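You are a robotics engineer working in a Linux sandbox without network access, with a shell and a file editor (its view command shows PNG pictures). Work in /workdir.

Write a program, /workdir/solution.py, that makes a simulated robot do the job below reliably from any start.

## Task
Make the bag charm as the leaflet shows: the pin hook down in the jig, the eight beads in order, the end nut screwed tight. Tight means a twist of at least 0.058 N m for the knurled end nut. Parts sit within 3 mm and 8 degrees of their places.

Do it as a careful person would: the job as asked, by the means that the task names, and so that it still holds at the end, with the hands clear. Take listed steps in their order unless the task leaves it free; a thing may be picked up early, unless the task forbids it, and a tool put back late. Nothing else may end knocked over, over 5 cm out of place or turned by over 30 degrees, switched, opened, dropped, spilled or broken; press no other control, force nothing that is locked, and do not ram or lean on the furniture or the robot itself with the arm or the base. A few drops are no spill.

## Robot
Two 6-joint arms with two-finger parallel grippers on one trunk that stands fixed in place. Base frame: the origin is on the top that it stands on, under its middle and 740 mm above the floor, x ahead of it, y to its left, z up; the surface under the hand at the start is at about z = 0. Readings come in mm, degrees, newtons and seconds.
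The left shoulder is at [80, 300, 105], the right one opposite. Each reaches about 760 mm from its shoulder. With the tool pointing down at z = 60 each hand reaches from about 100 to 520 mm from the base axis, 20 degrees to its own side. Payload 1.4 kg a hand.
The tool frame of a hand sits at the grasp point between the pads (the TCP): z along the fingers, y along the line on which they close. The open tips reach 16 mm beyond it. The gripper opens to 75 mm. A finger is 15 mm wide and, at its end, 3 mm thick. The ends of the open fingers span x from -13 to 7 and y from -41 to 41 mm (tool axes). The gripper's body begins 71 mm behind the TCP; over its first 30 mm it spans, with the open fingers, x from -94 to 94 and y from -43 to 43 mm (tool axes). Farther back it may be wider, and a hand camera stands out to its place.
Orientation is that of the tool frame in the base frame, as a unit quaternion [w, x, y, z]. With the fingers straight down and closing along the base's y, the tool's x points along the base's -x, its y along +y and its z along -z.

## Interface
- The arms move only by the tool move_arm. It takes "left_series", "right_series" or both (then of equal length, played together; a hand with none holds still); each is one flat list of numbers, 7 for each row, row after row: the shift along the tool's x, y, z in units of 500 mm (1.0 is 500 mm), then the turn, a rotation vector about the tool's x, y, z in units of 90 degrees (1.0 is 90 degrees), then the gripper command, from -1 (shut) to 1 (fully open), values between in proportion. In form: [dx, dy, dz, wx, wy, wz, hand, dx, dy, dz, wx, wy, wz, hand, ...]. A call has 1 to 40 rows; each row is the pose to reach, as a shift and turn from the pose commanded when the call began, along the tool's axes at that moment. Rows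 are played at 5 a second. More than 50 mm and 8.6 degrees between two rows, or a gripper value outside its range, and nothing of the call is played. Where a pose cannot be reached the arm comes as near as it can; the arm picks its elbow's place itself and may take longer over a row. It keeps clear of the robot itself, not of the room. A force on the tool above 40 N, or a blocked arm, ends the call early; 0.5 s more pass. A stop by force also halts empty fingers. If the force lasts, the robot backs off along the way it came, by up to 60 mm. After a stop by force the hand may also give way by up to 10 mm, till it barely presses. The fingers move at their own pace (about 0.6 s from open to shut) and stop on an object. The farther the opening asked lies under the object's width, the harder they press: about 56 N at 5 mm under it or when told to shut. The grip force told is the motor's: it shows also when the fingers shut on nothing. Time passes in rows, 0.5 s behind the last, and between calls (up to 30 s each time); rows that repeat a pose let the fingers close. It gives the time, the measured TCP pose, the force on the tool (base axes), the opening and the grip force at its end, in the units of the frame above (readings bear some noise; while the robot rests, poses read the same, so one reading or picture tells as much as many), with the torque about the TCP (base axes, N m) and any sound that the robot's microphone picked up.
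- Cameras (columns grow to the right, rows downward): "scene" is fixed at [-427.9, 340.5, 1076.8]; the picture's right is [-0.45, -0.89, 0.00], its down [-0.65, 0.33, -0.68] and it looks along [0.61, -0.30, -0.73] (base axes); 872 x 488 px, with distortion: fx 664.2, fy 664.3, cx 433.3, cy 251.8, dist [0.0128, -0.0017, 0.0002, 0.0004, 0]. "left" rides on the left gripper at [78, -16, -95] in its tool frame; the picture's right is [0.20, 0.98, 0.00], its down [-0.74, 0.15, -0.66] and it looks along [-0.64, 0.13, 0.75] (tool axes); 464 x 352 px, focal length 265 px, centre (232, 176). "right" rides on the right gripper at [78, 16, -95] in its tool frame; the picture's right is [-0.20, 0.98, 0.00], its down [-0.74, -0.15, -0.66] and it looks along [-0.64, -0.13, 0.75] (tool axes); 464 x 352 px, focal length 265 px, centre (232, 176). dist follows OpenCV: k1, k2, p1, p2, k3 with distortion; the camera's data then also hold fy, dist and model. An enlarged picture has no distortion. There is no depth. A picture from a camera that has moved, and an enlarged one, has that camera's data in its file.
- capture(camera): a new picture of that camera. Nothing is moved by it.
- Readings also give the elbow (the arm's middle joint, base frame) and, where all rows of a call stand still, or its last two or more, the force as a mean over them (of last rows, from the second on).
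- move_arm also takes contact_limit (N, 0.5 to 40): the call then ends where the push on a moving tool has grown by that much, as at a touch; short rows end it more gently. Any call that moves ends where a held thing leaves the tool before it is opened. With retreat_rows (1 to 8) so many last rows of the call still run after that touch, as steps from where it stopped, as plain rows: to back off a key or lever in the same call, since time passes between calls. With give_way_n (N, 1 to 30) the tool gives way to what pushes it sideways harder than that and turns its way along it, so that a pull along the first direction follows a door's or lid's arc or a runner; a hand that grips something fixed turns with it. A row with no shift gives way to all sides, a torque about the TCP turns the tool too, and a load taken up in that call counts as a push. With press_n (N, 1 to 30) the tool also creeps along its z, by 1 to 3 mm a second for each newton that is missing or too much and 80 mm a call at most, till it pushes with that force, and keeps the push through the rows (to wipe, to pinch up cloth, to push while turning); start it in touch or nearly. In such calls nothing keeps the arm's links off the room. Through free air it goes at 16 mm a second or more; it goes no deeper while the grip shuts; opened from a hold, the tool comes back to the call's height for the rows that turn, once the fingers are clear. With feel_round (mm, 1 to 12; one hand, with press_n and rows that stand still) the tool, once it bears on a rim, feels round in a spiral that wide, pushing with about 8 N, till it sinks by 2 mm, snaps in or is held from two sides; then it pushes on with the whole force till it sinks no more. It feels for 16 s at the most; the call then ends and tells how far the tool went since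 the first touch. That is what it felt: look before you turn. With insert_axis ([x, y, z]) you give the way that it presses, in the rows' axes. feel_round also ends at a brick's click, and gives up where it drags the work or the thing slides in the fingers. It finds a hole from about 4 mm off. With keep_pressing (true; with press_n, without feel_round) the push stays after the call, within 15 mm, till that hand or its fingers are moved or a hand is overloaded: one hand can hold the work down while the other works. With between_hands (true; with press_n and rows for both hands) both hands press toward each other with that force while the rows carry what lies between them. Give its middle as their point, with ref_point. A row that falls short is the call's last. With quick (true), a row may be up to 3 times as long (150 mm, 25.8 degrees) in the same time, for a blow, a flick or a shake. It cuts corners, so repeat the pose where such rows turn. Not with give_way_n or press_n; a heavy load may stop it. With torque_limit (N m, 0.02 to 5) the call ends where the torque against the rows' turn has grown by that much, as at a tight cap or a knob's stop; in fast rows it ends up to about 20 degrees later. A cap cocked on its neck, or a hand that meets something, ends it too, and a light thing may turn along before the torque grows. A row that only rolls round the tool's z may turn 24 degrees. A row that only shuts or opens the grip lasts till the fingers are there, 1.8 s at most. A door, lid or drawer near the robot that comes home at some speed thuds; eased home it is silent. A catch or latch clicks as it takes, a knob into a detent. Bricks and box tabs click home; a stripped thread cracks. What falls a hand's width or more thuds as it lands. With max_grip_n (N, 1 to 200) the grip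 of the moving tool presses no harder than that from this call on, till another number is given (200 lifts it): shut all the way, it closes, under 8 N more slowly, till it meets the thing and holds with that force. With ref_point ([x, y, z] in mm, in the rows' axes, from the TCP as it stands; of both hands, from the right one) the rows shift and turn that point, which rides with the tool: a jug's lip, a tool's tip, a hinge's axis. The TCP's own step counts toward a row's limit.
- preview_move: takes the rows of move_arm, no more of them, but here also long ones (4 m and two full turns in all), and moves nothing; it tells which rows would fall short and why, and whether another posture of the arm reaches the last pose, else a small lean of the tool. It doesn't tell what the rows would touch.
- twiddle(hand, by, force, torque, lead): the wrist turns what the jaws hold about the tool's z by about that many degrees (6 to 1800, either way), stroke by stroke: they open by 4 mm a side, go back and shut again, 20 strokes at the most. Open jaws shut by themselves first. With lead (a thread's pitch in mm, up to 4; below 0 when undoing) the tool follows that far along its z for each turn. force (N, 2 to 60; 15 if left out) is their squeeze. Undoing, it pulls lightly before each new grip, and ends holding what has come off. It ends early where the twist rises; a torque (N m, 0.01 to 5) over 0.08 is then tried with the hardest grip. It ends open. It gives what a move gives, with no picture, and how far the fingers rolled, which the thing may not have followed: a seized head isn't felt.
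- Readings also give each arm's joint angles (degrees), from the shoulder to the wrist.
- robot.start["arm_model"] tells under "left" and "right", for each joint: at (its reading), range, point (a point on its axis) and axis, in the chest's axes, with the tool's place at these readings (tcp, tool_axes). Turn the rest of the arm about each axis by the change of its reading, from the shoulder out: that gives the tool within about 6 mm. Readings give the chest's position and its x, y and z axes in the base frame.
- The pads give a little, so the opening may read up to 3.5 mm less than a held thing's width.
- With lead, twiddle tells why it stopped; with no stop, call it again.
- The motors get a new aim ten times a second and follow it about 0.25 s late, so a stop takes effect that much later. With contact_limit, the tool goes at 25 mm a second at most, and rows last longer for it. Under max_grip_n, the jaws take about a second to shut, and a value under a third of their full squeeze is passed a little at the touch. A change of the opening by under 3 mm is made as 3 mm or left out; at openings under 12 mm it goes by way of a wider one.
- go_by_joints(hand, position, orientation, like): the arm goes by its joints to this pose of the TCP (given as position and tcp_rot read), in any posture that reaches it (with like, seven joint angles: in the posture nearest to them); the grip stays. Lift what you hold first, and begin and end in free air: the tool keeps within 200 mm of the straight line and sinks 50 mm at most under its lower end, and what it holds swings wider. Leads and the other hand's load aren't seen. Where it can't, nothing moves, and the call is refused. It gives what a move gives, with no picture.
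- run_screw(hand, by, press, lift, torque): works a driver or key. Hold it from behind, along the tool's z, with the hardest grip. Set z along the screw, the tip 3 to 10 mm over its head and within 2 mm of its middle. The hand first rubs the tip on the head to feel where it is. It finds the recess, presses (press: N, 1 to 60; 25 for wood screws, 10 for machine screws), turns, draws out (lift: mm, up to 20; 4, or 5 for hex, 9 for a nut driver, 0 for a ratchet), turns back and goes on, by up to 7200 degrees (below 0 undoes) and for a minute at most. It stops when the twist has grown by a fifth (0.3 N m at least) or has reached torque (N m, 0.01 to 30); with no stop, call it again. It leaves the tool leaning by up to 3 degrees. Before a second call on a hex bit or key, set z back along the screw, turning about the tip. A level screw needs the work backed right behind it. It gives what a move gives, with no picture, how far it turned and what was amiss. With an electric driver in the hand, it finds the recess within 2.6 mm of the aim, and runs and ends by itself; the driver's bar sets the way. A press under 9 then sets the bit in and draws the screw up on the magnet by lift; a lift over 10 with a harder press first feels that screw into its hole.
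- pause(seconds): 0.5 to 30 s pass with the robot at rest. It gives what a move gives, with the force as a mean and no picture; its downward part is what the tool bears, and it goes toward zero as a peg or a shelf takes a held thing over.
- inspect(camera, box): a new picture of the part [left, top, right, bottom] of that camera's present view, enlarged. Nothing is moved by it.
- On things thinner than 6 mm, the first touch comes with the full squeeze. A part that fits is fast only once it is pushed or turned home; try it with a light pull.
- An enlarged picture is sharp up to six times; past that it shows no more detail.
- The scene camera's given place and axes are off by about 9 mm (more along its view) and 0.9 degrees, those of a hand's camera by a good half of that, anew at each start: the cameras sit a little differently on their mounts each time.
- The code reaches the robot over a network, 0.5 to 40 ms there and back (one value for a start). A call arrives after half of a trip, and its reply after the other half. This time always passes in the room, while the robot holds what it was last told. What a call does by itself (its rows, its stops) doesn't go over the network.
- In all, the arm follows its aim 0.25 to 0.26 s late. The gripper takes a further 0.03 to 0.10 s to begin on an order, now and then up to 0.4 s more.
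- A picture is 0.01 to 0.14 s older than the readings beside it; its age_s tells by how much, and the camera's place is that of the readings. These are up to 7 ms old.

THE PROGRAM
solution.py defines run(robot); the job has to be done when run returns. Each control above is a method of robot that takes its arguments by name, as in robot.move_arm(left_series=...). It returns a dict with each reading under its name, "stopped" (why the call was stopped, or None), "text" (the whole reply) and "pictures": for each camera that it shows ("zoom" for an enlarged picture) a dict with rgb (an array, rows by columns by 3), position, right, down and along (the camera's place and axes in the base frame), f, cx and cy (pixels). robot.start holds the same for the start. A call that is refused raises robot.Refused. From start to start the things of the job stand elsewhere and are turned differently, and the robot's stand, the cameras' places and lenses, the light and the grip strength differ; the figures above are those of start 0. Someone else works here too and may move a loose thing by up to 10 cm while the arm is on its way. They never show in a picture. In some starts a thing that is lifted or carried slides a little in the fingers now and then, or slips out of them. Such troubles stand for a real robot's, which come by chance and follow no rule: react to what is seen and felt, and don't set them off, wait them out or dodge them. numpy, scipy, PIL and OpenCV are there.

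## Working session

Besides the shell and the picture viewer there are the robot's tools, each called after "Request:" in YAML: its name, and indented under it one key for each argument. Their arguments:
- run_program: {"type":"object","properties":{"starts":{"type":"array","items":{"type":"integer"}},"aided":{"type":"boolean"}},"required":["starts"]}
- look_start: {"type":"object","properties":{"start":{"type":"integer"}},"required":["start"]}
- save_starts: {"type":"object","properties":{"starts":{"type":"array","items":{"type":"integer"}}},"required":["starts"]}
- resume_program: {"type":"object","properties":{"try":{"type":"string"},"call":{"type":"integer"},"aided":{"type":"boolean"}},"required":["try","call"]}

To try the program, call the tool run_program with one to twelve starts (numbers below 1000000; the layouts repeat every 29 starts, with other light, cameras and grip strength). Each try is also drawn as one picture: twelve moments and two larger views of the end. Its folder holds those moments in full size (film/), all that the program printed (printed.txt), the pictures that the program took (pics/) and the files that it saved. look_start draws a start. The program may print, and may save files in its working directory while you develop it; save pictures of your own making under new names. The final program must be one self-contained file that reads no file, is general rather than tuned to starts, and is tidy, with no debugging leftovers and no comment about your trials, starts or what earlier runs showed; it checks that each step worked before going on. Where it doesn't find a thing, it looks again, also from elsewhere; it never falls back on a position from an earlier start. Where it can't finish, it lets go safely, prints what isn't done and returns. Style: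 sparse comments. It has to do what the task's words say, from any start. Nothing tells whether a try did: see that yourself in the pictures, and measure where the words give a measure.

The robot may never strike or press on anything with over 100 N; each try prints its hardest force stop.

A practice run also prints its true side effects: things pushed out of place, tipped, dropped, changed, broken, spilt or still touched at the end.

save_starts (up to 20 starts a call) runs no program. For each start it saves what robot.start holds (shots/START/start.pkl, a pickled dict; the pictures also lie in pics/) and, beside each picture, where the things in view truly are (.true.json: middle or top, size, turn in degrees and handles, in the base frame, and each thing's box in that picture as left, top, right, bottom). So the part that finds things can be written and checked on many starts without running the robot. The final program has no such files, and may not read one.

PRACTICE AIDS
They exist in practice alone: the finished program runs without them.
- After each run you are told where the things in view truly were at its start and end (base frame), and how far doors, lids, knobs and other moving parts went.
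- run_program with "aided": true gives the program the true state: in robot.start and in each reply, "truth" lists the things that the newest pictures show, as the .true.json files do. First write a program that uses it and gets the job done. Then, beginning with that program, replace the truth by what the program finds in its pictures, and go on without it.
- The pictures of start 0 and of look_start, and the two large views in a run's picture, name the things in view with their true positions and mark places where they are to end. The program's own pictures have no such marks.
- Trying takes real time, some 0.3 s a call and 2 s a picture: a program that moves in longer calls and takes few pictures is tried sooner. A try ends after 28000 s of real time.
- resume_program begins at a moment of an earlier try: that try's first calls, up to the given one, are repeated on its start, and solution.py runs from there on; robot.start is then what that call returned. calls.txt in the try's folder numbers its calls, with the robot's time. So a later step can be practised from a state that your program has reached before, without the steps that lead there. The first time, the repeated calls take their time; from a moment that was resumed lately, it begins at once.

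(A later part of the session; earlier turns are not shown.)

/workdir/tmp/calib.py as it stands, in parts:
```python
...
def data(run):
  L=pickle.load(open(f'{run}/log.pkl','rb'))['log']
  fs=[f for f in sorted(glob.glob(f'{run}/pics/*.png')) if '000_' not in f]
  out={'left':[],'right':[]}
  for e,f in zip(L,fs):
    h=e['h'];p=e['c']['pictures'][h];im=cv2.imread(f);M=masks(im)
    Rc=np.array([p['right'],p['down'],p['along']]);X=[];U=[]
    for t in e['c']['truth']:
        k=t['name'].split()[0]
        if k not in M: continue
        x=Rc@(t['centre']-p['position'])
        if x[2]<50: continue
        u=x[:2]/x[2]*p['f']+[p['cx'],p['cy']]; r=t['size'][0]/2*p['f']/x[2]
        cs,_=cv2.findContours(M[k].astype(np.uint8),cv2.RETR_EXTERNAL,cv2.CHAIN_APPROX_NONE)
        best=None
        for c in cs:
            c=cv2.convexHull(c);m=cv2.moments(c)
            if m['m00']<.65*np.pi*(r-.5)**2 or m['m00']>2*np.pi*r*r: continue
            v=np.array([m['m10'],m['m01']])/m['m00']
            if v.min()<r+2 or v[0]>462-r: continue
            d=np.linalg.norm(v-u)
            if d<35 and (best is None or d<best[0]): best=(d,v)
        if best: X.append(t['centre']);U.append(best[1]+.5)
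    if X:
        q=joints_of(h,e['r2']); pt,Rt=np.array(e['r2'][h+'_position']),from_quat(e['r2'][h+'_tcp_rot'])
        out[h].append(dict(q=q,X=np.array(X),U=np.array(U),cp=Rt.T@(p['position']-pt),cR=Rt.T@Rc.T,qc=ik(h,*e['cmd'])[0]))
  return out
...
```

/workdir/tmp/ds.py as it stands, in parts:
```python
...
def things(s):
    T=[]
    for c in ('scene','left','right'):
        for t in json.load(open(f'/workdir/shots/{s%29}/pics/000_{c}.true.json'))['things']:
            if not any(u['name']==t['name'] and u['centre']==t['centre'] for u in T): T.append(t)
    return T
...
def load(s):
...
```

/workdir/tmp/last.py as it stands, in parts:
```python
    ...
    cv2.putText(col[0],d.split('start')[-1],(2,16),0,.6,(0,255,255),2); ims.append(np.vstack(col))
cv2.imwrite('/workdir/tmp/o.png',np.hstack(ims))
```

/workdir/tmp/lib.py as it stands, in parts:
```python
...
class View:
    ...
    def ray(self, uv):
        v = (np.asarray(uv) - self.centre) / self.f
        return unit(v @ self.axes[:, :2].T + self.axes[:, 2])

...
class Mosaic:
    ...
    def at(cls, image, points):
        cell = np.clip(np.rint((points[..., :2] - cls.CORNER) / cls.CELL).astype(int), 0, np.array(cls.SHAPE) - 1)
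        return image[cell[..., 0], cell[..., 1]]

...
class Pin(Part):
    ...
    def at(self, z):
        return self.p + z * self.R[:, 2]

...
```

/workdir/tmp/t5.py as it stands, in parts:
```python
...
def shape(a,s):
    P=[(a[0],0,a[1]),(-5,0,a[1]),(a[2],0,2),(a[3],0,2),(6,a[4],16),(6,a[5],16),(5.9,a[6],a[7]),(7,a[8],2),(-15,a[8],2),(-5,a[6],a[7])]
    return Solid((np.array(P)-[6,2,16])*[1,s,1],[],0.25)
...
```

```bash
cd /workdir; ls runs/065_start1026 runs/065_start1027; wc -l runs/065_start102[67]/calls.txt; head -5 runs/065_start1026/calls.txt; tail -5 runs/065_start1026/calls.txt; cat tmp/resume.py; cat src/dev.py
```

```text
runs/065_start1026:
calls.txt
film
film.png
pics
printed.txt
solution.py

runs/065_start1027:
calls.txt
film
film.png
pics
printed.txt
solution.py
  651 runs/065_start1026/calls.txt
 3875 runs/065_start1027/calls.txt
 4526 total
1 0.1 s inspect
2 2.3 s move_arm
3 5.0 s move_arm
4 5.1 s inspect
5 5.9 s inspect
647 818.7 s move_arm
648 818.8 s inspect
649 818.8 s preview_move
650 820.2 s move_arm
651 825.8 s move_arm
# resume.py RUN POINT exp.py : builds solution.py that goes on from a checkpoint
import sys,pickle,glob,zlib,base64,subprocess
run,point,*exps=sys.argv[1:]
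path=glob.glob('/workdir/runs/'+run.replace('_','_start'))[0]
D=pickle.load(open(path+'/log.pkl','rb')); S=D['state'] if point=='end' else [s for n,s in D['points'] if n==point][-1]
for p in D['start']['pictures'].values(): p['rgb']=p['rgb'].shape
open('/workdir/tmp/state.py','w').write('RESUME = %r\nPOINT_NAME = %r\n'%(base64.b64encode(zlib.compress(pickle.dumps(dict(start=D['start'],state=S)))),point))
subprocess.run(['./build.sh','solution.py','src/dev.py','tmp/state.py']+exps,cwd='/workdir')
print(path.split('/')[-1],'call',S['call'])


# ---- development helpers
import pickle, time, traceback, base64, zlib, sys, os
np.set_printoptions(precision=2, suppress=True, linewidth=200)
LOG = []
OUT = open('out.txt', 'w', buffering=1)
T0 = time.time()
CALLS = [0]
def say(*a): print('%4.0f c%d' % (time.time() - T0, CALLS[0]), *a, file=OUT)
def caller(skip=('make_view', 'logged_view', 'zoom', 'close_up', 'capture', '<listcomp>', '<genexpr>', 'caller')):
    f = sys._getframe(1)
    while f.f_code.co_name in skip: f = f.f_back
    return f.f_code.co_name
_make_view = Bench.make_view
def logged_view(self, camera, picture):
    v = _make_view(self, camera, picture); tag = caller()
    v.entry = dict(tag=tag, side=v.camera.side, png=cv2.imencode('.jpg' if tag == 'gather_views' else '.png', v.rgb)[1], f=v.f, centre=v.centre, joints=v.joints, table=v.table, call=CALLS[0],
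                   hands=[(a.side, q, o) for a, q, o in v.hands], marks={}, n=len(LOG))
    LOG.append(v.entry); return v
Bench.make_view = logged_view
def mark(views, shape, fit):
    for v in views:
        if hasattr(v, 'entry'):
            uv = seen_edges(v, shape, fit.pose)[1]; old = v.entry['marks'].get(id(shape))
            if old is None or len(views) > 1 or fit.evidence >= old[2]: v.entry['marks'][id(shape)] = (uv.astype(np.float32), fit.score, fit.evidence if len(views) == 1 else 1e9)
_fit = Fit.__init__
def logged_fit(self, views, shape, *a, **k):
    _fit(self, views, shape, *a, **k); mark(views, shape, self)
Fit.__init__ = logged_fit
def state(b):
    return dict(errors=[c.errors for c in b.cameras], leaflet=b.leaflet, doubt=b.leaflet_doubt, boards=b.boards, jig=b.jig, rest=b.rest, more=dict(clutter=b.clutter, tight=b.tight), tables=b.tables,
                parts=[(p.kind.name, p.p, p.R) for p in b.parts], flags=[{k: v for k, v in vars(p).items() if k not in ('kind', 'p', 'R')} for p in b.parts],
                pin=None if b.pin is None else b.pin.pose, pinflags=None if b.pin is None else {k: v for k, v in vars(b.pin).items() if k not in ('kind', 'p', 'R')},
                arms={s: (a.aim, a.grip, a.reading and {k: v for k, v in a.reading.items() if k not in ('pictures', 'truth')}) for s, a in b.arms.items()}, call=CALLS[0])
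POINTS = []
def checkpoint(b, name): POINTS.append((name, pickle.loads(pickle.dumps(state(b))))); say('checkpoint', name)
def dump(b, **k):
    pickle.dump(dict(log=LOG, start={k: v for k, v in b.robot.start.items() if k != 'truth'}, state=state(b), points=POINTS, **k), open('log.pkl', 'wb'))
TRUTH = []
class Proxy:
    def __init__(self, robot, start=None):
        self.real, self.start, self.Refused = robot, start or robot.start, robot.Refused
    def __getattr__(self, name):
        def call(**k):
            CALLS[0] += 1
            r = getattr(self.real, name)(**k)
            if r.get('truth'): TRUTH[:] = r['truth']
            odd = [l for l in r.get('text', '').split('\n') if l.strip() and not l.startswith(('time', 'left_', 'right_', 'chest', 'left joints', 'right joints'))]
            if odd and name not in ('inspect', 'capture', 'preview_move'):
                say('   TEXT', name, ' | '.join(odd)[:500])
                if 'left_position' in r and ('reach' in r['text'] or 'leant' in r['text']): say('     AT', [(s, r[s + '_position'], r[s + '_tcp_rot']) for s in SIDE])
            return r
        return call
def brief(x):
    if isinstance(x, Part): return '%s@%s z%s' % (x.kind.name if x.kind else 'pin', x.p.round(1), x.R[:, 2].round(2))
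    if isinstance(x, Kind): return x.name
    if isinstance(x, Arm): return x.side
    if isinstance(x, Fit): return 'fit(%s z%s s%.2f e%.0f sh%.2f)' % (x.p.round(1), x.R[:, 2].round(2), x.score, x.evidence, x.shown)
    if isinstance(x, View): return 'v%d' % x.entry['n'] if hasattr(x, 'entry') else 'view'
    if isinstance(x, np.ndarray): return str(x.round(2)) if x.size < 8 else 'arr'
    if isinstance(x, (str, bool, int, type(None))): return str(x)
    if isinstance(x, float): return '%.2f' % x
    if isinstance(x, (list, tuple)): return '(' + ','.join(map(brief, x[:4])) + ')' if len(x) < 5 else '[%d]' % len(x)
    if type(x).__name__ == 'Grasp': return 'grasp(%s hp%s axis%s open%.0f)' % (x.arm.side, x.p.round(1), x.R[:, 2].round(2), x.opening)
    return ''
DEPTH = [0]
def trace_calls(*names):
    def wrap_(fn):
        def traced(*a, **k):
            DEPTH[0] += 1; pad = ' ' * DEPTH[0]; head = fn.__name__ + '(' + ' '.join(filter(None, map(brief, a))) + ')'
            try: r = fn(*a, **k); say(pad + head, '->', brief(r)); return r
            except Trouble as e: say(pad + head, 'TROUBLE', e); raise
            except Exception as e: say(pad + head, 'TROUBLE BUG', traceback.format_exc()[-900:]); raise
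            finally: DEPTH[0] -= 1
        return traced
    for n in names:
        if '.' in n: c, m = n.split('.'); setattr(globals()[c], m, wrap_(getattr(globals()[c], m)))
        else: globals()[n] = wrap_(globals()[n])
STRAYS = []
_play = Arm.play
def logged_play(self, joints, *a, **k):
    why = _play(self, joints, *a, **k); p, R = self.read_pose()
    off, ang = norm(p - self.aim[0]), norm(rotvec(R.T @ self.aim[1])) / DEG
    if (off > 8 or ang > 2.5) and STRAYS.append(0) is None and len(STRAYS) < 12: say('   STRAYED %s %.1f mm %.1f deg rows %d' % (self.side, off, ang, len(joints)), self.joints / DEG, self.aimed_joints / DEG)
    return why
Arm.play = logged_play
def restore(b, S):
    for c, e in zip(b.cameras, S['errors']): c.errors = e
    b.leaflet, b.leaflet_doubt, b.boards, b.jig, b.rest, b.tables = [S[k] for k in ('leaflet', 'doubt', 'boards', 'jig', 'rest', 'tables')]
    b.parts = [Part(KINDS[k], (p, R)) for k, p, R in S['parts']]
    for p, f in zip(b.parts, S['flags']): vars(p).update(f)
    b.pin = None if S['pin'] is None else Pin(S['pin'])
    if b.pin: vars(b.pin).update(S['pinflags'])
    for s, a in b.arms.items(): a.aim, a.grip, a.reading = S['arms'][s]
    vars(b).update(S.get('more', {}))
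def dev_bench(robot):
    if 'RESUME' not in globals(): return Bench(Proxy(robot))
    D = pickle.loads(zlib.decompress(base64.b64decode(RESUME)))
    for p in D['start']['pictures'].values(): p['rgb'] = np.zeros(p['rgb'], np.uint8)
    b = Bench(Proxy(robot, D['start'])); restore(b, D['state']); CALLS[0] = D['state']['call']
    for a in b.arms.values():
        a.reading = robot.start if 'left_position' in robot.start else a.reading
        if a.strayed(6): a.aim = a.read_pose()
    return b
```

View /workdir/runs/065_start1026/film.png

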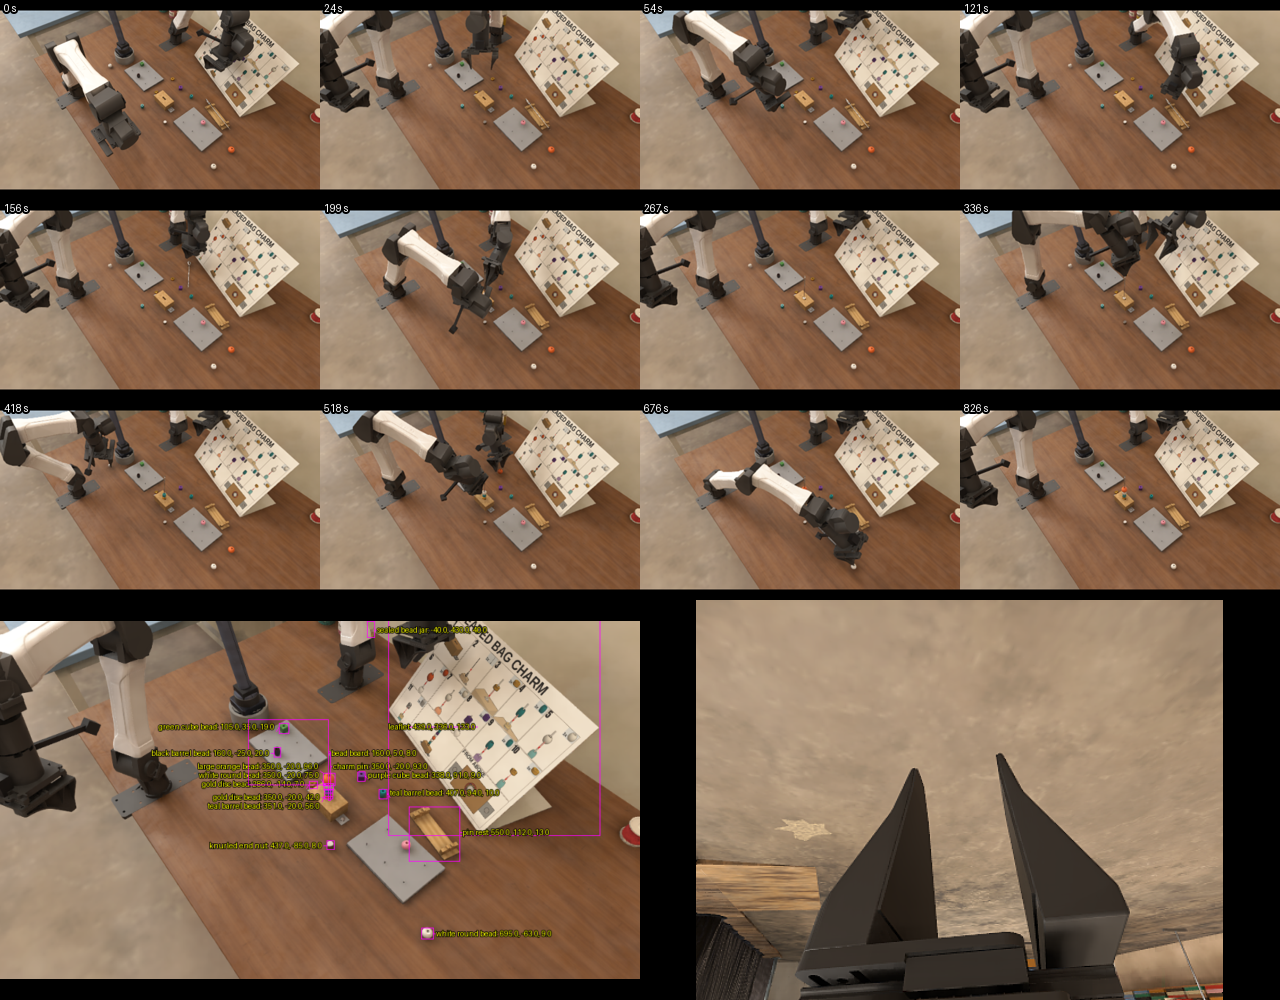

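View /workdir/runs/065_start1027/film.png

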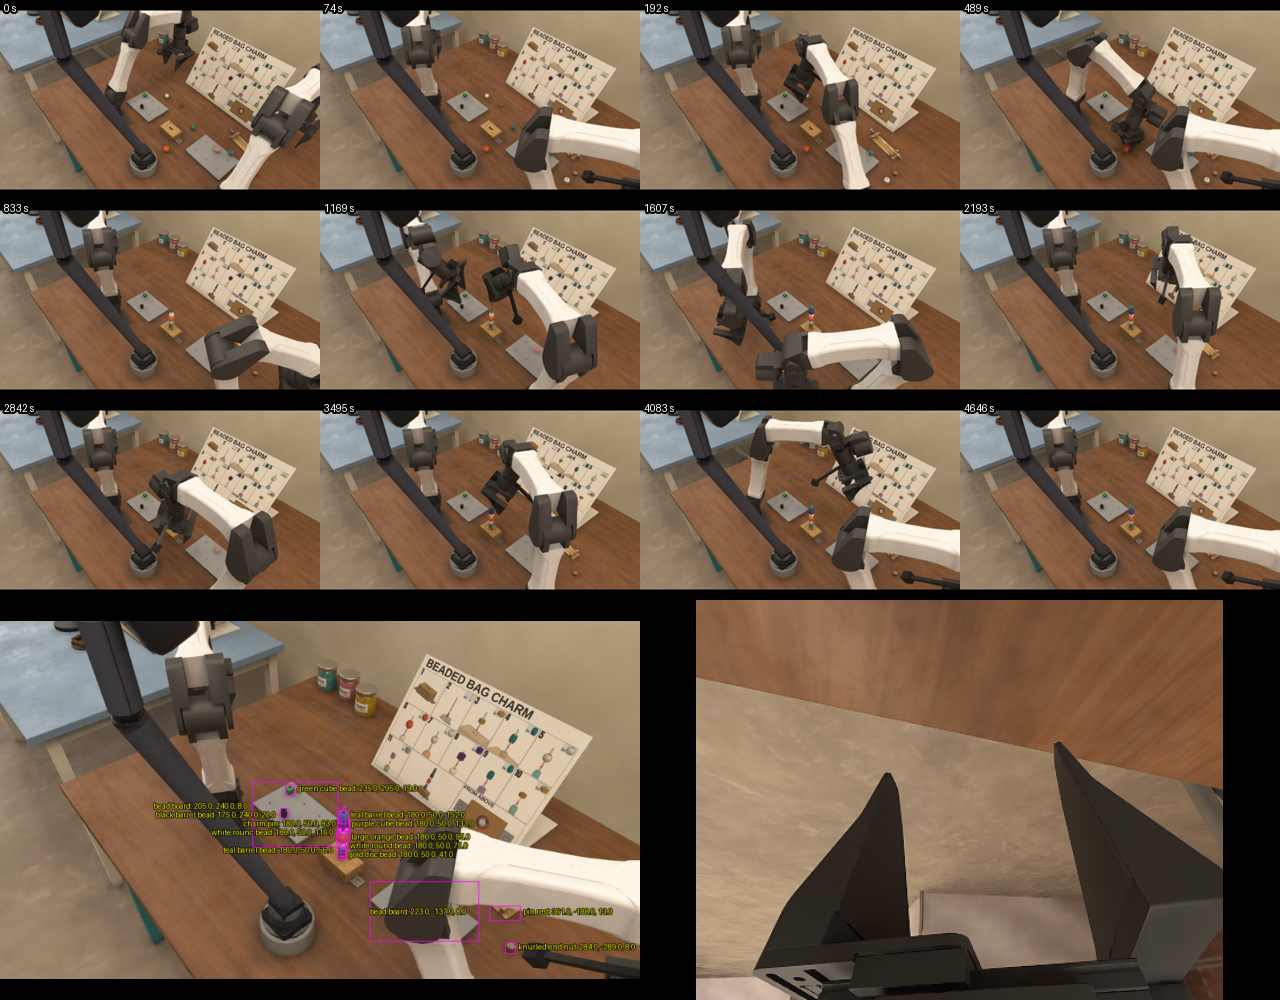

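```bash
cd /workdir && python - <<'E'
from tmp.ds import *
for t in things(12): print(t['name'],t['centre'],t.get('tilt'),t.get('yaw'))
E
ls runs/065_start1027/pics | wc -l; ls runs/065_start1027/pics | head -5; cat runs/065_start1027/pics/$(ls runs/065_start1027/pics | grep zoom.json | head -1); cat runs/065_start1027/printed.txt | head -5; cat src/find.py
```

```text
charm pin [361.0, -185.0, 22.0] 90 -8.0
teal barrel bead [280.0, -182.0, 20.0] 0 -33.0
white round bead [318.0, 228.0, 9.0] 0 135.0
large orange bead [109.0, -3.0, 12.0] 0 31.0
white round bead [239.0, -285.0, 9.0] 0 36.0
teal barrel bead [267.0, 4.0, 10.0] 0 -29.0
gold disc bead [329.0, 142.0, 5.0] 0 58.0
knurled end nut [284.0, -289.0, 8.0] 0 2.0
pin rest [361.0, -188.0, 13.0] 0 -98.0
green cube bead [235.0, 295.0, 19.0] 0 -90.0
bead board [205.0, 240.0, 8.0] 0 -90.0
pink round bead [253.0, -137.0, 19.0] 0 -90.0
black barrel bead [175.0, 240.0, 20.0] 0 -90.0
bead board [223.0, -137.0, 8.0] 0 -90.0
sealed bead jar [630.0, 440.0, 40.0] 0 -81.0
cord spool [640.0, -420.0, 20.0] 0 -99.0
5288
000_left.json
000_left.png
000_right.json
000_right.png
000_scene.json
{"position": [-274.6, -415.7, 817.2], "right": [0.7559, -0.6547, 0.0], "down": [-0.4579, -0.5287, -0.7147], "along": [0.4679, 0.5402, -0.6995], "f": 664.6, "cx": 433.6, "cy": 251.4, "age_s": 0.027}Trying again, as the gold part is not where it was.
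Trying again, as no clear way for the arm.
Trying again, as no clear way for the arm.
Trying again, as no clear way for the arm.
Trying again, as no clear way for the arm.


# ---------------------------------------------------------- finding things

def resting_poses(kind, p):
    if kind.square:
        return upright_poses(kind, p)
    slants = [(0, 0)] + [(tilt, yaw) for tilt, step in ((25, 60), (50, 36), (70, 30)) for yaw in range(0, 360, step)]
    return [(p, spin(2, yaw * DEG) @ spin(1, tilt * DEG)) for tilt, yaw in slants + [(90, y) for y in range(0, 180, 15)]]


def lowest(kind, pose):
    return pose[0][2] + (kind.shape.points @ pose[1][2]).min()


def levelled(kind, R):
    """The axes, set exactly upright or lying where they nearly are."""
    z = R[:, 2]
    if kind.square:
        z = R[:, np.abs(R[2]).argmax()]
    flat = min((np.sign(z[2]) * UP, unit(z * [1, 1, 0])), key=lambda way: -way @ z)
    return turn(np.cross(z, flat)) @ R if flat @ z > np.cos(6 * DEG) else R


def settle(bench, view, kind, pose):
    """Slides a pose along the line of sight until the part rests on what lies under it."""
    p, R = pose[0], levelled(kind, pose[1])
    ray = unit(p - view.eye)
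    options = {level: p + ray * (level - lowest(kind, (p, R))) / ray[2] for level in (0, REST_TOP, BOARD_TOP, JIG_TOP)}
    level = min(options, key=lambda z: norm(options[z] - p) + 40 * (bench.ground(options[z]) != z))
    return options[level], R


def has_colour(view, kind, pose):
    """Whether what shows inside the part's outline is coloured like it."""
    p, R = pose
    rim = trace(outline(p + kind.shape.points @ R.T, view.eye), 2.0)[0]
    points = np.concatenate([p + share * (rim - p) for share in (0.25, 0.5, 0.7, 0.85)])
    points = points[view.inside(view.project(points)) & ~view.covered(points)]
    if len(points) < 10:
        return False
    colours = sample(view.colours(), view.project(points))
    if kind is NUT:
        return all(bead_coloured(colours, name).mean() < 0.25 for name in BLOBS if name not in ("white", "black"))
    if kind.name == "white":
        return (is_tint(colours, "grey", 0.25) & (colours[:, 0] > 0)).mean() > 0.35
    return bead_coloured(colours, kind.name).mean() > (0.1 if kind.name == "gold" else 0.25)


def knurling(view, kind, pose):
    """How plainly the nut's ribs show at this pose, up to 1."""
    if kind is not NUT:
        return 0.0
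    _, uv, normals, _ = seen_edges(view, KNURL, pose)
    return np.sum(sample(edge_field(view, 1), uv) * doubled(normals)) / (len(uv) + 10) if len(uv) else 0.0


def is_shown(view, kind, fit):
    least = 0.27 if knurling(view, kind, fit.pose) > 0.53 else {"nut": 0.41, "white": 0.4, "gold": 0.33}.get(kind.name, 0.25)
    plain_disc = kind.name == "gold" and fit.score > 0.55   # it mirrors what is round it, so its colour varies
    outlined = fit.score > least and fit.shown > 0.5 and fit.one_sided < 0.55
    return outlined and (plain_disc or has_colour(view, kind, fit.pose))


def recognise(bench, view, kind, place, reach, count=5):
    """The fit of a resting part near a place, or None; count poses are tried besides the upright one."""
    grain = max(0.5, 1.2 * view.depth(place) / view.f)
    poses, tipped = resting_poses(kind, place), Group(kind.shape, KNURL) if kind is NUT else kind.shape
    matches = match(view, kind.shape, poses[:1], reach, grain) + match(view, tipped, poses[1:], reach, grain, count)
    fits = [Fit([view], kind.shape, pose, [6, 6, 6, 0.25, 0.25, 0.25], reach=2.4 * grain) for _, pose in matches]
    fits = [fit for fit in fits if is_shown(view, kind, fit) and -12 < lowest(kind, fit.pose) - bench.ground(fit.p) < 14]
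    if not fits:
        return None
    best = max(fits, key=lambda fit: fit.evidence + 5 * (abs(fit.R[2, 2]) > 0.99) + 50 * knurling(view, kind, fit.pose))
    best.p, best.R = settle(bench, view, kind, best.pose)
    return best


def hole_contrast(view, part, direction):
    """How much the middle of a part's face differs from the rest of that face."""
    face, axes = part.p + direction * part.kind.height / 2, axes_along(direction)
    colours = view.colours()
    core, rest = (sample(colours, view.project(face + np.concatenate([ring(r, 0, 16) for r in radii]) @ axes.T))
                  for radii in ((0.6, 1.3, 2.0), (4.0, 5.0)))
    return float(np.percentile(norm(core - np.median(rest, 0)), 70) - np.median(norm(rest - np.median(rest, 0))))


def find_hole(bench, part, view):
    """Turns the nut's or the cube's axes so that the hole opens at its lower end."""
    x, y, z = part.R.T
    faces = sorted([x, y, z, -x, -y, -z] if part.kind.square else [z, -z], key=lambda face: -face[2])
    for _ in range(4):
        for face in list(faces):
            centre = part.p + face * part.kind.height / 2
            if (face @ unit(view.eye - centre) > 0.3 and bench.sight(view.eye, centre, [], [part], 3.0) > 0.15
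                    and not view.covered(centre[None])[0]):
                holed = hole_contrast(view, part, face) > 0.2
                others = [f for f in faces if f @ face < 0.5 and (f @ face > -0.5 or not part.kind.square)]
                faces = [face] if holed else others
                if all(abs(f @ faces[0]) > 0.5 for f in faces) and len(faces) < (3 if part.kind.square else 2):
                    side = min((x, y, z), key=lambda axis: abs(axis @ faces[0]))
                    part.R = np.c_[side, np.cross(-faces[0], side), -faces[0]]
                    return
        face = max([f for f in faces if f[2] > -0.5] or faces,
                   key=lambda f: bench.sight(part.p + 200 * unit(f + UP), part.p + 8 * f, [], [part], 3.0))
        arm = bench.look(part.p + 8 * face, lambda way: 2 * np.minimum(way @ face, 0.7), without=[part], skip=3.0)
        view = bench.close_up(arm, part.p, 22)
        fit = search(view, part.kind.shape, [part.pose], 8, [4, 4, 4, 0.03, 0.03, 0.03])
        if fit:
            view.slide(part.p - fit.p)
    raise Trouble(f"the hole of the {part.kind.name} part was not seen")


def slanting(tried):
    """The merit of looking down at half a right angle, from another side than before."""
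    return lambda way: -2 * np.abs(way[:, 2] - 0.7) - sum(np.maximum(way @ other - 0.6, 0) * 3 for other in tried)


def examine(bench, part):
    """Looks at a resting part from near and corrects its pose; tells whether it is there."""
    tried, found, one_way = [], [], part.kind.square or part.kind is NUT
    while len(tried) < 2 + bool(found) and all(fit.score < (0.4 if one_way else 0.58) for fit, _ in found):
        view = bench.close_up(bench.look(part.p, slanting(tried), without=[part]), part.p, 28)
        tried.append(unit(view.eye - part.p))
        fit = recognise(bench, view, part.kind, part.p, 12, 24)
        if fit:
            found.append((fit, view))
    if found:
        fit, view = max(found, key=lambda pair: pair[0].score)
        part.p, part.R = fit.pose
        if one_way:
            find_hole(bench, part, view)
    return bool(found)


def on_an_edge(bench, place):
    """Whether a place is on the outline of a fixture or of the clutter, where spots show that are no parts."""
    outlines = [to_box((place - p) @ R, 0, 0.0, np.array([*boxes[0][2:4], 999])) for (p, R), boxes in bench.fixtures()]
    return np.abs(outlines).min() < 7 or Mosaic.at(bench.clutter, place) < 20 or to_feet(place) < 8


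def candidates(bench, kind, views, near):
    """Places where the views show something that may be this part and is not yet accounted for."""
    masks = [bench.hidden(view) for view in views]
    blobs = np.reshape([view.on_level(uv, 12) for view, mask in zip(views, masks)
                        for name, uv, _ in colour_blobs(view, mask) if name == kind.name], (-1, 3))
    blobs = [np.median(blobs[members], 0) for members in clusters(blobs, 15, 6)] if len(blobs) else []
    spots = sorted(Mosaic(views, masks, 13).spots(120), key=lambda spot: on_an_edge(bench, spot))
    x, y = grid([-64, -21, 21, 64], [-40, 0, 40])
    cells = [place for p, R in bench.boards for place in p + np.c_[x, y, 0 * x + 19] @ R.T]
    things, fresh = [part.p for part in bench.parts], []
    for place in blobs + spots + cells:
        above = place[None] * [1, 1, 0] + 20 * UP
        if (all(norm(place[:2] - p[:2]) > 15 for p in things) and min(norm(place - shoulder(side)) for side in SIDE) < 740
                and bench.distance(above, bench.parts + bench.boards)[0] > 2):
            things.append(place)
            fresh.append(place)
    if near is not None:
        fresh.sort(key=lambda place: norm(place[:2] - near[:2]) > 130)
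    return fresh[:12] + [place for place in fresh[12:] if bench.ground(place) == BOARD_TOP or kind is NUT][:30]


def hunt(bench, kind, views, near, moves):
    """Checks the candidates in close-ups, first from the scene camera, then from up to moves places of an arm."""
    places = candidates(bench, kind, views, near)
    for move in range(moves + 1):
        if not places:
            break
        try:
            camera = bench.look(places[0], slanting([]), (240, 300, 370), skip=15.0) if move else bench.scene
        except Trouble:
            places.pop(0)
            continue
        whole = bench.zoom(camera, (0, 0), 1)
        hidden, checked = bench.hidden(whole), [0]
        for number, place in enumerate(places):
            uv = whole.project(place)
            if whole.inside(uv, 25) and not hidden[int(uv[1]), int(uv[0])] and (not move or norm(place - whole.eye) < 400):
                checked.append(number)
                fit = recognise(bench, bench.close_up(camera, place, 40), kind, place, 24)
                if fit and all(norm(fit.p - part.p) > 12 for part in bench.parts):
                    bench.parts.append(Part(kind, fit.pose))
                    return bench.parts[-1]
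        places = [place for number, place in enumerate(places) if not move or number not in checked]
    return None


def fresh_views(bench, near):
    """Yields ever wider sets of views: around the place where a thing was lost, then of the whole table."""
    if near is None:
        yield bench.views
    else:
        views = []
        for _ in range(3):
            arm = bench.look(near, slanting([unit(view.eye - near) for view in views]), (300, 370), skip=30.0)
            views.append(bench.capture(arm))
        yield views
    for poses in (OUTSKIRTS, SURVEY + OUTSKIRTS):
        views = list(look_round(bench, poses))
        yield views + scene_tiles(bench)


def find_part(bench, kind, near):
    for views in fresh_views(bench, near):
        part = hunt(bench, kind, views, near, 5)
        if part:
            return part
    raise Trouble(f"a {kind.name} part was not found")


def lay_pin(bench, view, pose):
    """The pose of a pin that shows like this and rests on its rest or on the ground."""
    p, R = pose
    uv = view.project(np.array([p, p + PIN_TIP * R[:, 2]]))
    ends = view.on_level(uv, PIN_RESTING)
    if bench.rest is None or to_fixture(ends.mean(0) * [1, 1, 0], bench.rest, REST_BOXES[:1]) > 0:
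        ends = np.array([view.on_level(at, bench.ground(view.on_level(at, 10)) + r) for at, r in zip(uv, (6, 1.3))])
    return ends[0], turn(np.cross(R[:, 2], unit(ends[1] - ends[0]))) @ R


def lying_pin(middle, way, roll):
    return middle - 60 * way, np.c_[UP, np.cross(way, UP), way] @ spin(2, roll)


def rolled(views, pose):
    """The fit of the hook at that turn about the pin's length at which it shows best."""
    p, R = pose
    fits = [Fit(views, HOOK, (p, R @ spin(2, roll * DEG)), [0.3] * 3 + [0.005, 0.005, 0.04], R, reach=0.8)
            for roll in range(-90, 90, 10)]
    return max(fits, key=lambda fit: fit.score)


def fit_lying_pin(view, middle, way):
    """The best fit of a pin that lies about a place and points roughly one way; None if that is out of view."""
    poses = [lying_pin(middle, spin(2, yaw * DEG) @ way, roll) for yaw in np.arange(-6, 7, 1.5) for roll in (0, np.pi / 2)]
    fits = [search(view, shape, poses, 40, [6, 6, 6, 0.05, 0.05, 0.05], grain=0.7, count=4)
            for shape in (PIN.shape, PIN_ENDS)]
    return None if None in fits else max(fits, key=lambda fit: fit.score)


def examine_hook(bench, p, R):
    """Looks closely for the collar and hook of a pin at about this pose; notes its pose and tells whether they show."""
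    arm = bench.look(p, lambda ways: slanting([])(ways) - 2 * np.abs(ways @ R[:, 2] + 0.4), without=[bench.pin], skip=12.0)
    view = bench.close_up(arm, p, 40)
    for reach in (12, 28):
        fit = search(view, SHANK, [(p, R)], reach, [3, 3, 3, 0.003, 0.01, 0.01], R[:, [2, 0, 1]])
        hook = fit and rolled([view], fit.pose)
        if hook and min(hook.score, fit.score) > 0.25 and abs(hook.R[:, 1] @ unit(view.eye - p)) > 0.2:
            bench.pin = Pin(lay_pin(bench, view, hook.pose))
            return True
    return False


def examine_pin(bench, middle, way):
    """Looks for the pin about a place, along a direction either way; notes its pose and tells whether it is there."""
    tried = []
    for _ in range(2):
        arm = bench.look(middle, lambda ways: slanting(tried)(ways) - np.abs(ways @ way), (300, 370), [bench.pin], 12.0)
        view = bench.close_up(arm, middle, 120)
        tried.append(unit(view.eye - middle))
        fits = filter(None, (fit_lying_pin(view, middle, sense * way) for sense in (-1, 1)))
        if any(examine_hook(bench, *lay_pin(bench, view, fit.pose)) for fit in sorted(fits, key=lambda fit: -fit.score)):
            return True
    return False


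def streaks(bench, views):
    """The middles and directions of thin straight streaks on the table, the plainest first."""
    found = []
    for view in views:
        mosaic = Mosaic([view], [bench.hidden(view)], 4)
        odd = mosaic.oddness() * cv2.erode(mosaic.seen.astype(np.uint8), np.ones((5, 5)))
        free = to_fixture(mosaic.places, bench.jig, JIG_BOXES) > 10
        found += mosaic.rectangles(odd * free, np.array([60, 2.6]), 3)
    lines = []
    for score, (p, R) in sorted(found, key=lambda line: -line[0]):
        if score > 0.04 and all(norm(across(p - q, way)) > 15 or abs(R[:, 0] @ way) < 0.98 for q, way in lines):
            lines.append((p + 4 * UP, R[:, 0]))
    return lines


def find_pin(bench, near=None):
    if bench.pin is not None:
        near = bench.pin.at(60)
        if examine_pin(bench, near, unit(bench.pin.R[:, 2] * [1, 1, 0])):
            return
    elif near is None and bench.rest is not None:
        near = bench.rest[0] + PIN_RESTING * UP
        if examine_pin(bench, near, bench.rest[1][:, 0]):
            return
    bench.pin = None
    for views in fresh_views(bench, near):
        if any(examine_pin(bench, *line) for line in streaks(bench, views)[:4]):
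            return
    raise Trouble("the pin was not found")
```

```bash
cd /workdir && for d in runs/*_start*; do s=${d##*start}; if [ $((s%29)) = 12 ] && [ -f $d/out.txt ]; then echo $d; grep -h " jig " $d/out.txt | grep -o "gold@[^z]*" ; grep -h "plan(gold\|take(grasp" $d/out.txt | tail -4 | cut -c1-200; fi; done; python - <<'E'
import json,glob,re
C=[l.split() for l in open('/workdir/runs/065_start1027/calls.txt') if l[0].isdigit()]
print([ (c[0],c[1]) for c in C if c[-1]=='capture'][:200])
print([ (c[0],c[1]) for c in C if c[-1]=='preview_move'][:200])
E
```

```text
runs/030_start157
gold@[331.2 139.8   4.3] 
gold@[132.9 412.6   4.5] 
 511 c265  take(grasp(left hp[-0.5  0.  11. ] axis[-0.5   0.   -0.87] open33)) -> None
 571 c307  take(grasp(left hp[-0.5  0.  11. ] axis[-0.5   0.   -0.87] open36)) -> None
 660 c362  take(grasp(left hp[-0.5  0.  11. ] axis[-0.5   0.   -0.87] open41)) -> None
 734 c397  take(grasp(left hp[-0.5  0.  11. ] axis[-0.64  0.   -0.77] open36)) -> None
runs/032_start186
gold@[327.8 139.3   4.3] 
gold@[131.  407.3   4.5] 
 989 c549  take(grasp(left hp[-0.5  0.  11. ] axis[-0.5   0.   -0.87] open33)) -> None
1028 c576  plan(gold@[131.4 408.4   4.5] z[ 0. -0.  1.]) -> grasp(left hp[-1.5  0.  14. ] axis[ 0.5   0.   -0.87] open34)
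1037 c584  take(grasp(left hp[-1.5  0.  14. ] axis[ 0.5   0.   -0.87] open34)) -> None
1105 c633  take(grasp(left hp[ 0.2  0.  12.5] axis[-0.64  0.   -0.77] open31)) -> None
runs/053_start302
gold@[330.2 140.3   4.4] 
gold@[130.9 410.5   4.5] 
 866 c603  take(grasp(left hp[-1.5  0.  14. ] axis[ 0.5   0.   -0.87] open34)) -> None
 958 c674  plan(gold@[298.8  57.1   4.5] z[ 0. -0.  1.]) -> grasp(left hp[ 1.4  0.  14.8] axis[-0.5   0.   -0.87] open34)
 970 c686  take(grasp(left hp[ 1.4  0.  14.8] axis[-0.5   0.   -0.87] open34)) -> None
1016 c726  take(grasp(left hp[ 0.2  0.  12.5] axis[-0.64  0.   -0.77] open31)) -> None
[('16', '9.8'), ('18', '11.8'), ('24', '14.1'), ('31', '17.0'), ('37', '20.6'), ('44', '24.0'), ('48', '26.9'), ('51', '29.0'), ('56', '32.5'), ('58', '35.6'), ('64', '42.8'), ('68', '45.0'), ('72', '47.1'), ('78', '50.0'), ('85', '53.8'), ('93', '57.1'), ('100', '60.2'), ('106', '62.5'), ('110', '65.8'), ('112', '68.9'), ('298', '304.7'), ('300', '307.7'), ('302', '310.2'), ('925', '1352.1'), ('927', '1354.0'), ('929', '1358.3'), ('931', '1360.8'), ('933', '1363.0'), ('935', '1365.4'), ('937', '1367.7'), ('940', '1376.6'), ('942', '1378.2'), ('944', '1382.6'), ('946', '1385.2'), ('948', '1387.4'), ('950', '1389.8'), ('952', '1392.0'), ('1026', '1459.1'), ('1028', '1461.2'), ('1030', '1463.2'), ('1032', '1465.4'), ('1034', '1468.6'), ('1036', '1472.8'), ('1038', '1475.6'), ('1040', '1477.7'), ('1042', '1480.9'), ('1044', '1483.9'), ('1046', '1488.7'), ('1048', '1490.5'), ('1050', '1494.8'), ('1052', '1497.2'), ('1054', '1499.4'), ('1056', '1501.8'), ('1058', '1504.0'), ('1061', '1508.4'), ('1063', '1510.4'), ('1065', '1512.3'), ('1067', '1514.5'), ('1069', '1517.8'), ('1071', '1520.8'), ('1073', '1523.6'), ('1075', '1525.6'), ('1077', '1528.8'), ('1079', '1531.8'),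 ('1081', '1536.6'), ('1083', '1538.3'), ('1085', '1542.6'), ('1087', '1545.6'), ('1089', '1547.9'), ('1091', '1550.3'), ('1093', '1552.5'), ('1223', '1687.5'), ('1225', '1689.3'), ('1227', '1693.6'), ('1229', '1696.0'), ('1231', '1698.2'), ('1233', '1700.6'), ('1235', '1702.8'), ('1238', '1711.7'), ('1240', '1713.3'), ('1242', '1717.7'), ('1244', '1720.8'), ('1246', '1723.0'), ('1248', '1725.4'), ('1250', '1727.6'), ('1325', '1798.7'), ('1327', '1800.7'), ('1329', '1802.7'), ('1331', '1805.0'), ('1333', '1808.2'), ('1335', '1812.4'), ('1337', '1815.2'), ('1339', '1817.2'), ('1341', '1820.4'), ('1343', '1823.5'), ('1345', '1828.3'), ('1347', '1830.1'), ('1349', '1834.4'), ('1351', '1836.8'), ('1353', '1839.0'), ('1355', '1841.4'), ('1357', '1843.6'), ('1360', '1848.0'), ('1362', '1850.0'), ('1364', '1852.0'), ('1366', '1854.2'), ('1368', '1857.5'), ('1370', '1860.5'), ('1372', '1863.3'), ('1374', '1865.3'), ('1376', '1868.6'), ('1378', '1871.7'), ('1380', '1876.5'), ('1382', '1878.1'), ('1384', '1882.4'), ('1386', '1885.7'), ('1388', '1887.9'), ('1390', '1890.3'), ('1392', '1892.5'), ('1528', '2026.3'), ('1530', '2028.2'), ('1532', '2032.5'), ('1534', '2034.9'), ('1536', '2037.1'), ('1538', '2039.5'), ('1540', '2041.7'), ('1543', '2050.8'), ('1545', '2052.4'), ('1547', '2056.8'), ('1549', '2059.8'), ('1551', '2062.1'), ('1553', '2064.5'), ('1555', '2066.7'), ('1634', '2128.4'), ('1636', '2130.4'), ('1638', '2132.4'), ('1640', '2134.7'), ('1642', '2138.0'), ('1644', '2142.2'), ('1646', '2145.0'), ('1648', '2147.0'), ('1650', '2150.2'), ('1652', '2153.2'), ('1654', '2158.0'), ('1656', '2159.9'), ('1658', '2164.2'), ('1660', '2166.6'), ('1662', '2168.8'), ('1664', '2171.2'), ('1666', '2173.4'), ('1669', '2177.8'), ('1671', '2179.8'), ('1673', '2181.8'), ('1675', '2184.0'),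 ('1677', '2187.2'), ('1679', '2190.4'), ('1681', '2193.2'), ('1683', '2195.2'), ('1685', '2198.4'), ('1687', '2201.4'), ('1689', '2206.2'), ('1691', '2207.9'), ('1693', '2211.9'), ('1695', '2215.0'), ('1697', '2217.2'), ('1699', '2219.6'), ('1701', '2221.8'), ('1824', '2343.6'), ('1826', '2345.5'), ('1828', '2349.8'), ('1830', '2352.2'), ('1832', '2354.4'), ('1834', '2356.8'), ('1836', '2359.0'), ('1839', '2368.0'), ('1841', '2369.6'), ('1843', '2373.7'), ('1845', '2376.8'), ('1847', '2379.0'), ('1849', '2381.3'), ('1851', '2383.8'), ('1934', '2450.0'), ('1936', '2452.1'), ('1938', '2454.1'), ('1940', '2456.3'), ('1942', '2459.5'), ('1944', '2463.7'), ('1946', '2466.5'), ('1948', '2468.7'), ('1950', '2471.9'), ('1952', '2474.9'), ('1954', '2479.7'), ('1956', '2481.6'), ('1958', '2485.9'), ('1960', '2488.3'), ('1962', '2490.5'), ('1964', '2492.9'), ('1966', '2495.1'), ('1969', '2499.5'), ('1971', '2501.7')]
[('252', '225.7'), ('272', '251.4'), ('315', '328.7'), ('336', '354.4'), ('353', '383.0'), ('375', '409.4'), ('391', '432.0'), ('412', '457.9'), ('430', '495.4'), ('453', '525.1'), ('470', '550.3'), ('491', '575.0'), ('509', '603.1'), ('515', '618.3'), ('527', '637.9'), ('539', '683.8'), ('559', '712.4'), ('571', '760.7'), ('588', '789.8'), ('601', '837.2'), ('620', '868.6'), ('632', '920.8'), ('651', '951.1'), ('663', '1003.5'), ('681', '1038.4'), ('728', '1119.5'), ('749', '1155.8'), ('787', '1187.5'), ('805', '1207.2'), ('822', '1246.7'), ('848', '1274.1'), ('3547', '4256.6'), ('3565', '4284.8')]
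```

```bash
cd /workdir && cat > tmp/pics.py <<'E'
# pics.py RUN c0 c1 [every] : montage of the program's own pictures, labelled with call, camera place and aim point on the table
import sys,glob,cv2,json,numpy as np,re
d=glob.glob('/workdir/runs/'+sys.argv[1].replace('_','_start'))[0]; c0,c1=int(sys.argv[2]),int(sys.argv[3])
P=sorted([(int(re.findall(r'/(\d+)_[a-z]+\.png',p)[0]),p) for p in glob.glob(d+'/pics/*.png')])
P=[(n,p) for n,p in P if c0<=n<=c1][::int(sys.argv[4]) if len(sys.argv)>4 else 1]
W=int(sys.argv[5]) if len(sys.argv)>5 else 230; H=W*352//464; ims=[]
for n,p in P:
    j=json.load(open(p[:-3]+'json')); im=cv2.imread(p); h,w=im.shape[:2]; f=j.get('f') or j.get('fx')
    e=np.array(j['position']); ray=np.array(j['along'])+(w/2-j['cx'])/f*np.array(j['right'])+(h/2-j['cy'])/f*np.array(j['down']); at=e+ray*(5-e[2])/ray[2]
    im=cv2.resize(im,(W,H),interpolation=cv2.INTER_AREA)
    cv2.putText(im,'%d e%d,%d,%d'%(n,*e),(2,12),0,.4,(0,255,255),1); cv2.putText(im,'at %d,%d'%tuple(at[:2]),(2,H-4),0,.4,(0,255,255),1); ims.append(im)
cols=1400//W
while len(ims)%cols: ims.append(0*ims[0])
cv2.imwrite('/workdir/tmp/o.png',np.vstack([np.hstack(ims[i:i+cols]) for i in range(0,len(ims),cols)])); print(len(P))
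E
python tmp/pics.py 065_1027 846 926; sed -n 846,926p runs/065_start1027/calls.txt | awk '{printf "%s:%s:%s ",$1,$2,substr($4,1,4)}'
```

```text
39
846:1272.9:move 847:1274.1:move 848:1274.1:prev 849:1275.6:move 850:1275.6:insp 851:1277.8:insp 852:1277.9:insp 853:1278.3:insp 854:1278.9:insp 855:1279.4:insp 856:1280.0:insp 857:1280.5:insp 858:1281.0:insp 859:1281.6:insp 860:1282.3:insp 861:1282.8:insp 862:1283.3:insp 863:1283.8:insp 864:1284.2:insp 865:1284.8:insp 866:1285.2:insp 867:1285.7:insp 868:1286.2:insp 869:1286.7:insp 870:1287.1:insp 871:1287.8:insp 872:1288.4:insp 873:1291.6:move 874:1292.9:move 875:1292.9:insp 876:1293.0:insp 877:1293.5:insp 878:1294.0:insp 879:1294.5:insp 880:1295.0:insp 881:1300.0:move 882:1300.0:insp 883:1300.0:insp 884:1300.6:insp 885:1301.3:insp 886:1305.1:move 887:1310.1:move 888:1310.1:insp 889:1310.2:insp 890:1310.9:insp 891:1311.4:insp 892:1312.1:insp 893:1312.7:insp 894:1313.3:insp 895:1313.9:insp 896:1314.5:insp 897:1315.2:insp 898:1315.8:insp 899:1316.4:insp 900:1317.2:insp 901:1317.8:insp 902:1318.6:insp 903:1325.2:move 904:1332.8:move 905:1332.8:insp 906:1332.8:insp 907:1333.5:insp 908:1334.2:insp 909:1338.4:move 910:1338.5:insp 911:1338.5:insp 912:1339.2:insp 913:1339.8:insp 914:1340.3:insp 915:1340.9:insp 916:1341.5:insp 917:1342.2:insp 918:1342.7:insp 919:1343.2:insp 920:1343.8:insp 921:1344.3:insp 922:1344.7:insp 923:1349.0:move 924:1352.1:move 925:1352.1:capt 926:1354.0:move 
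```

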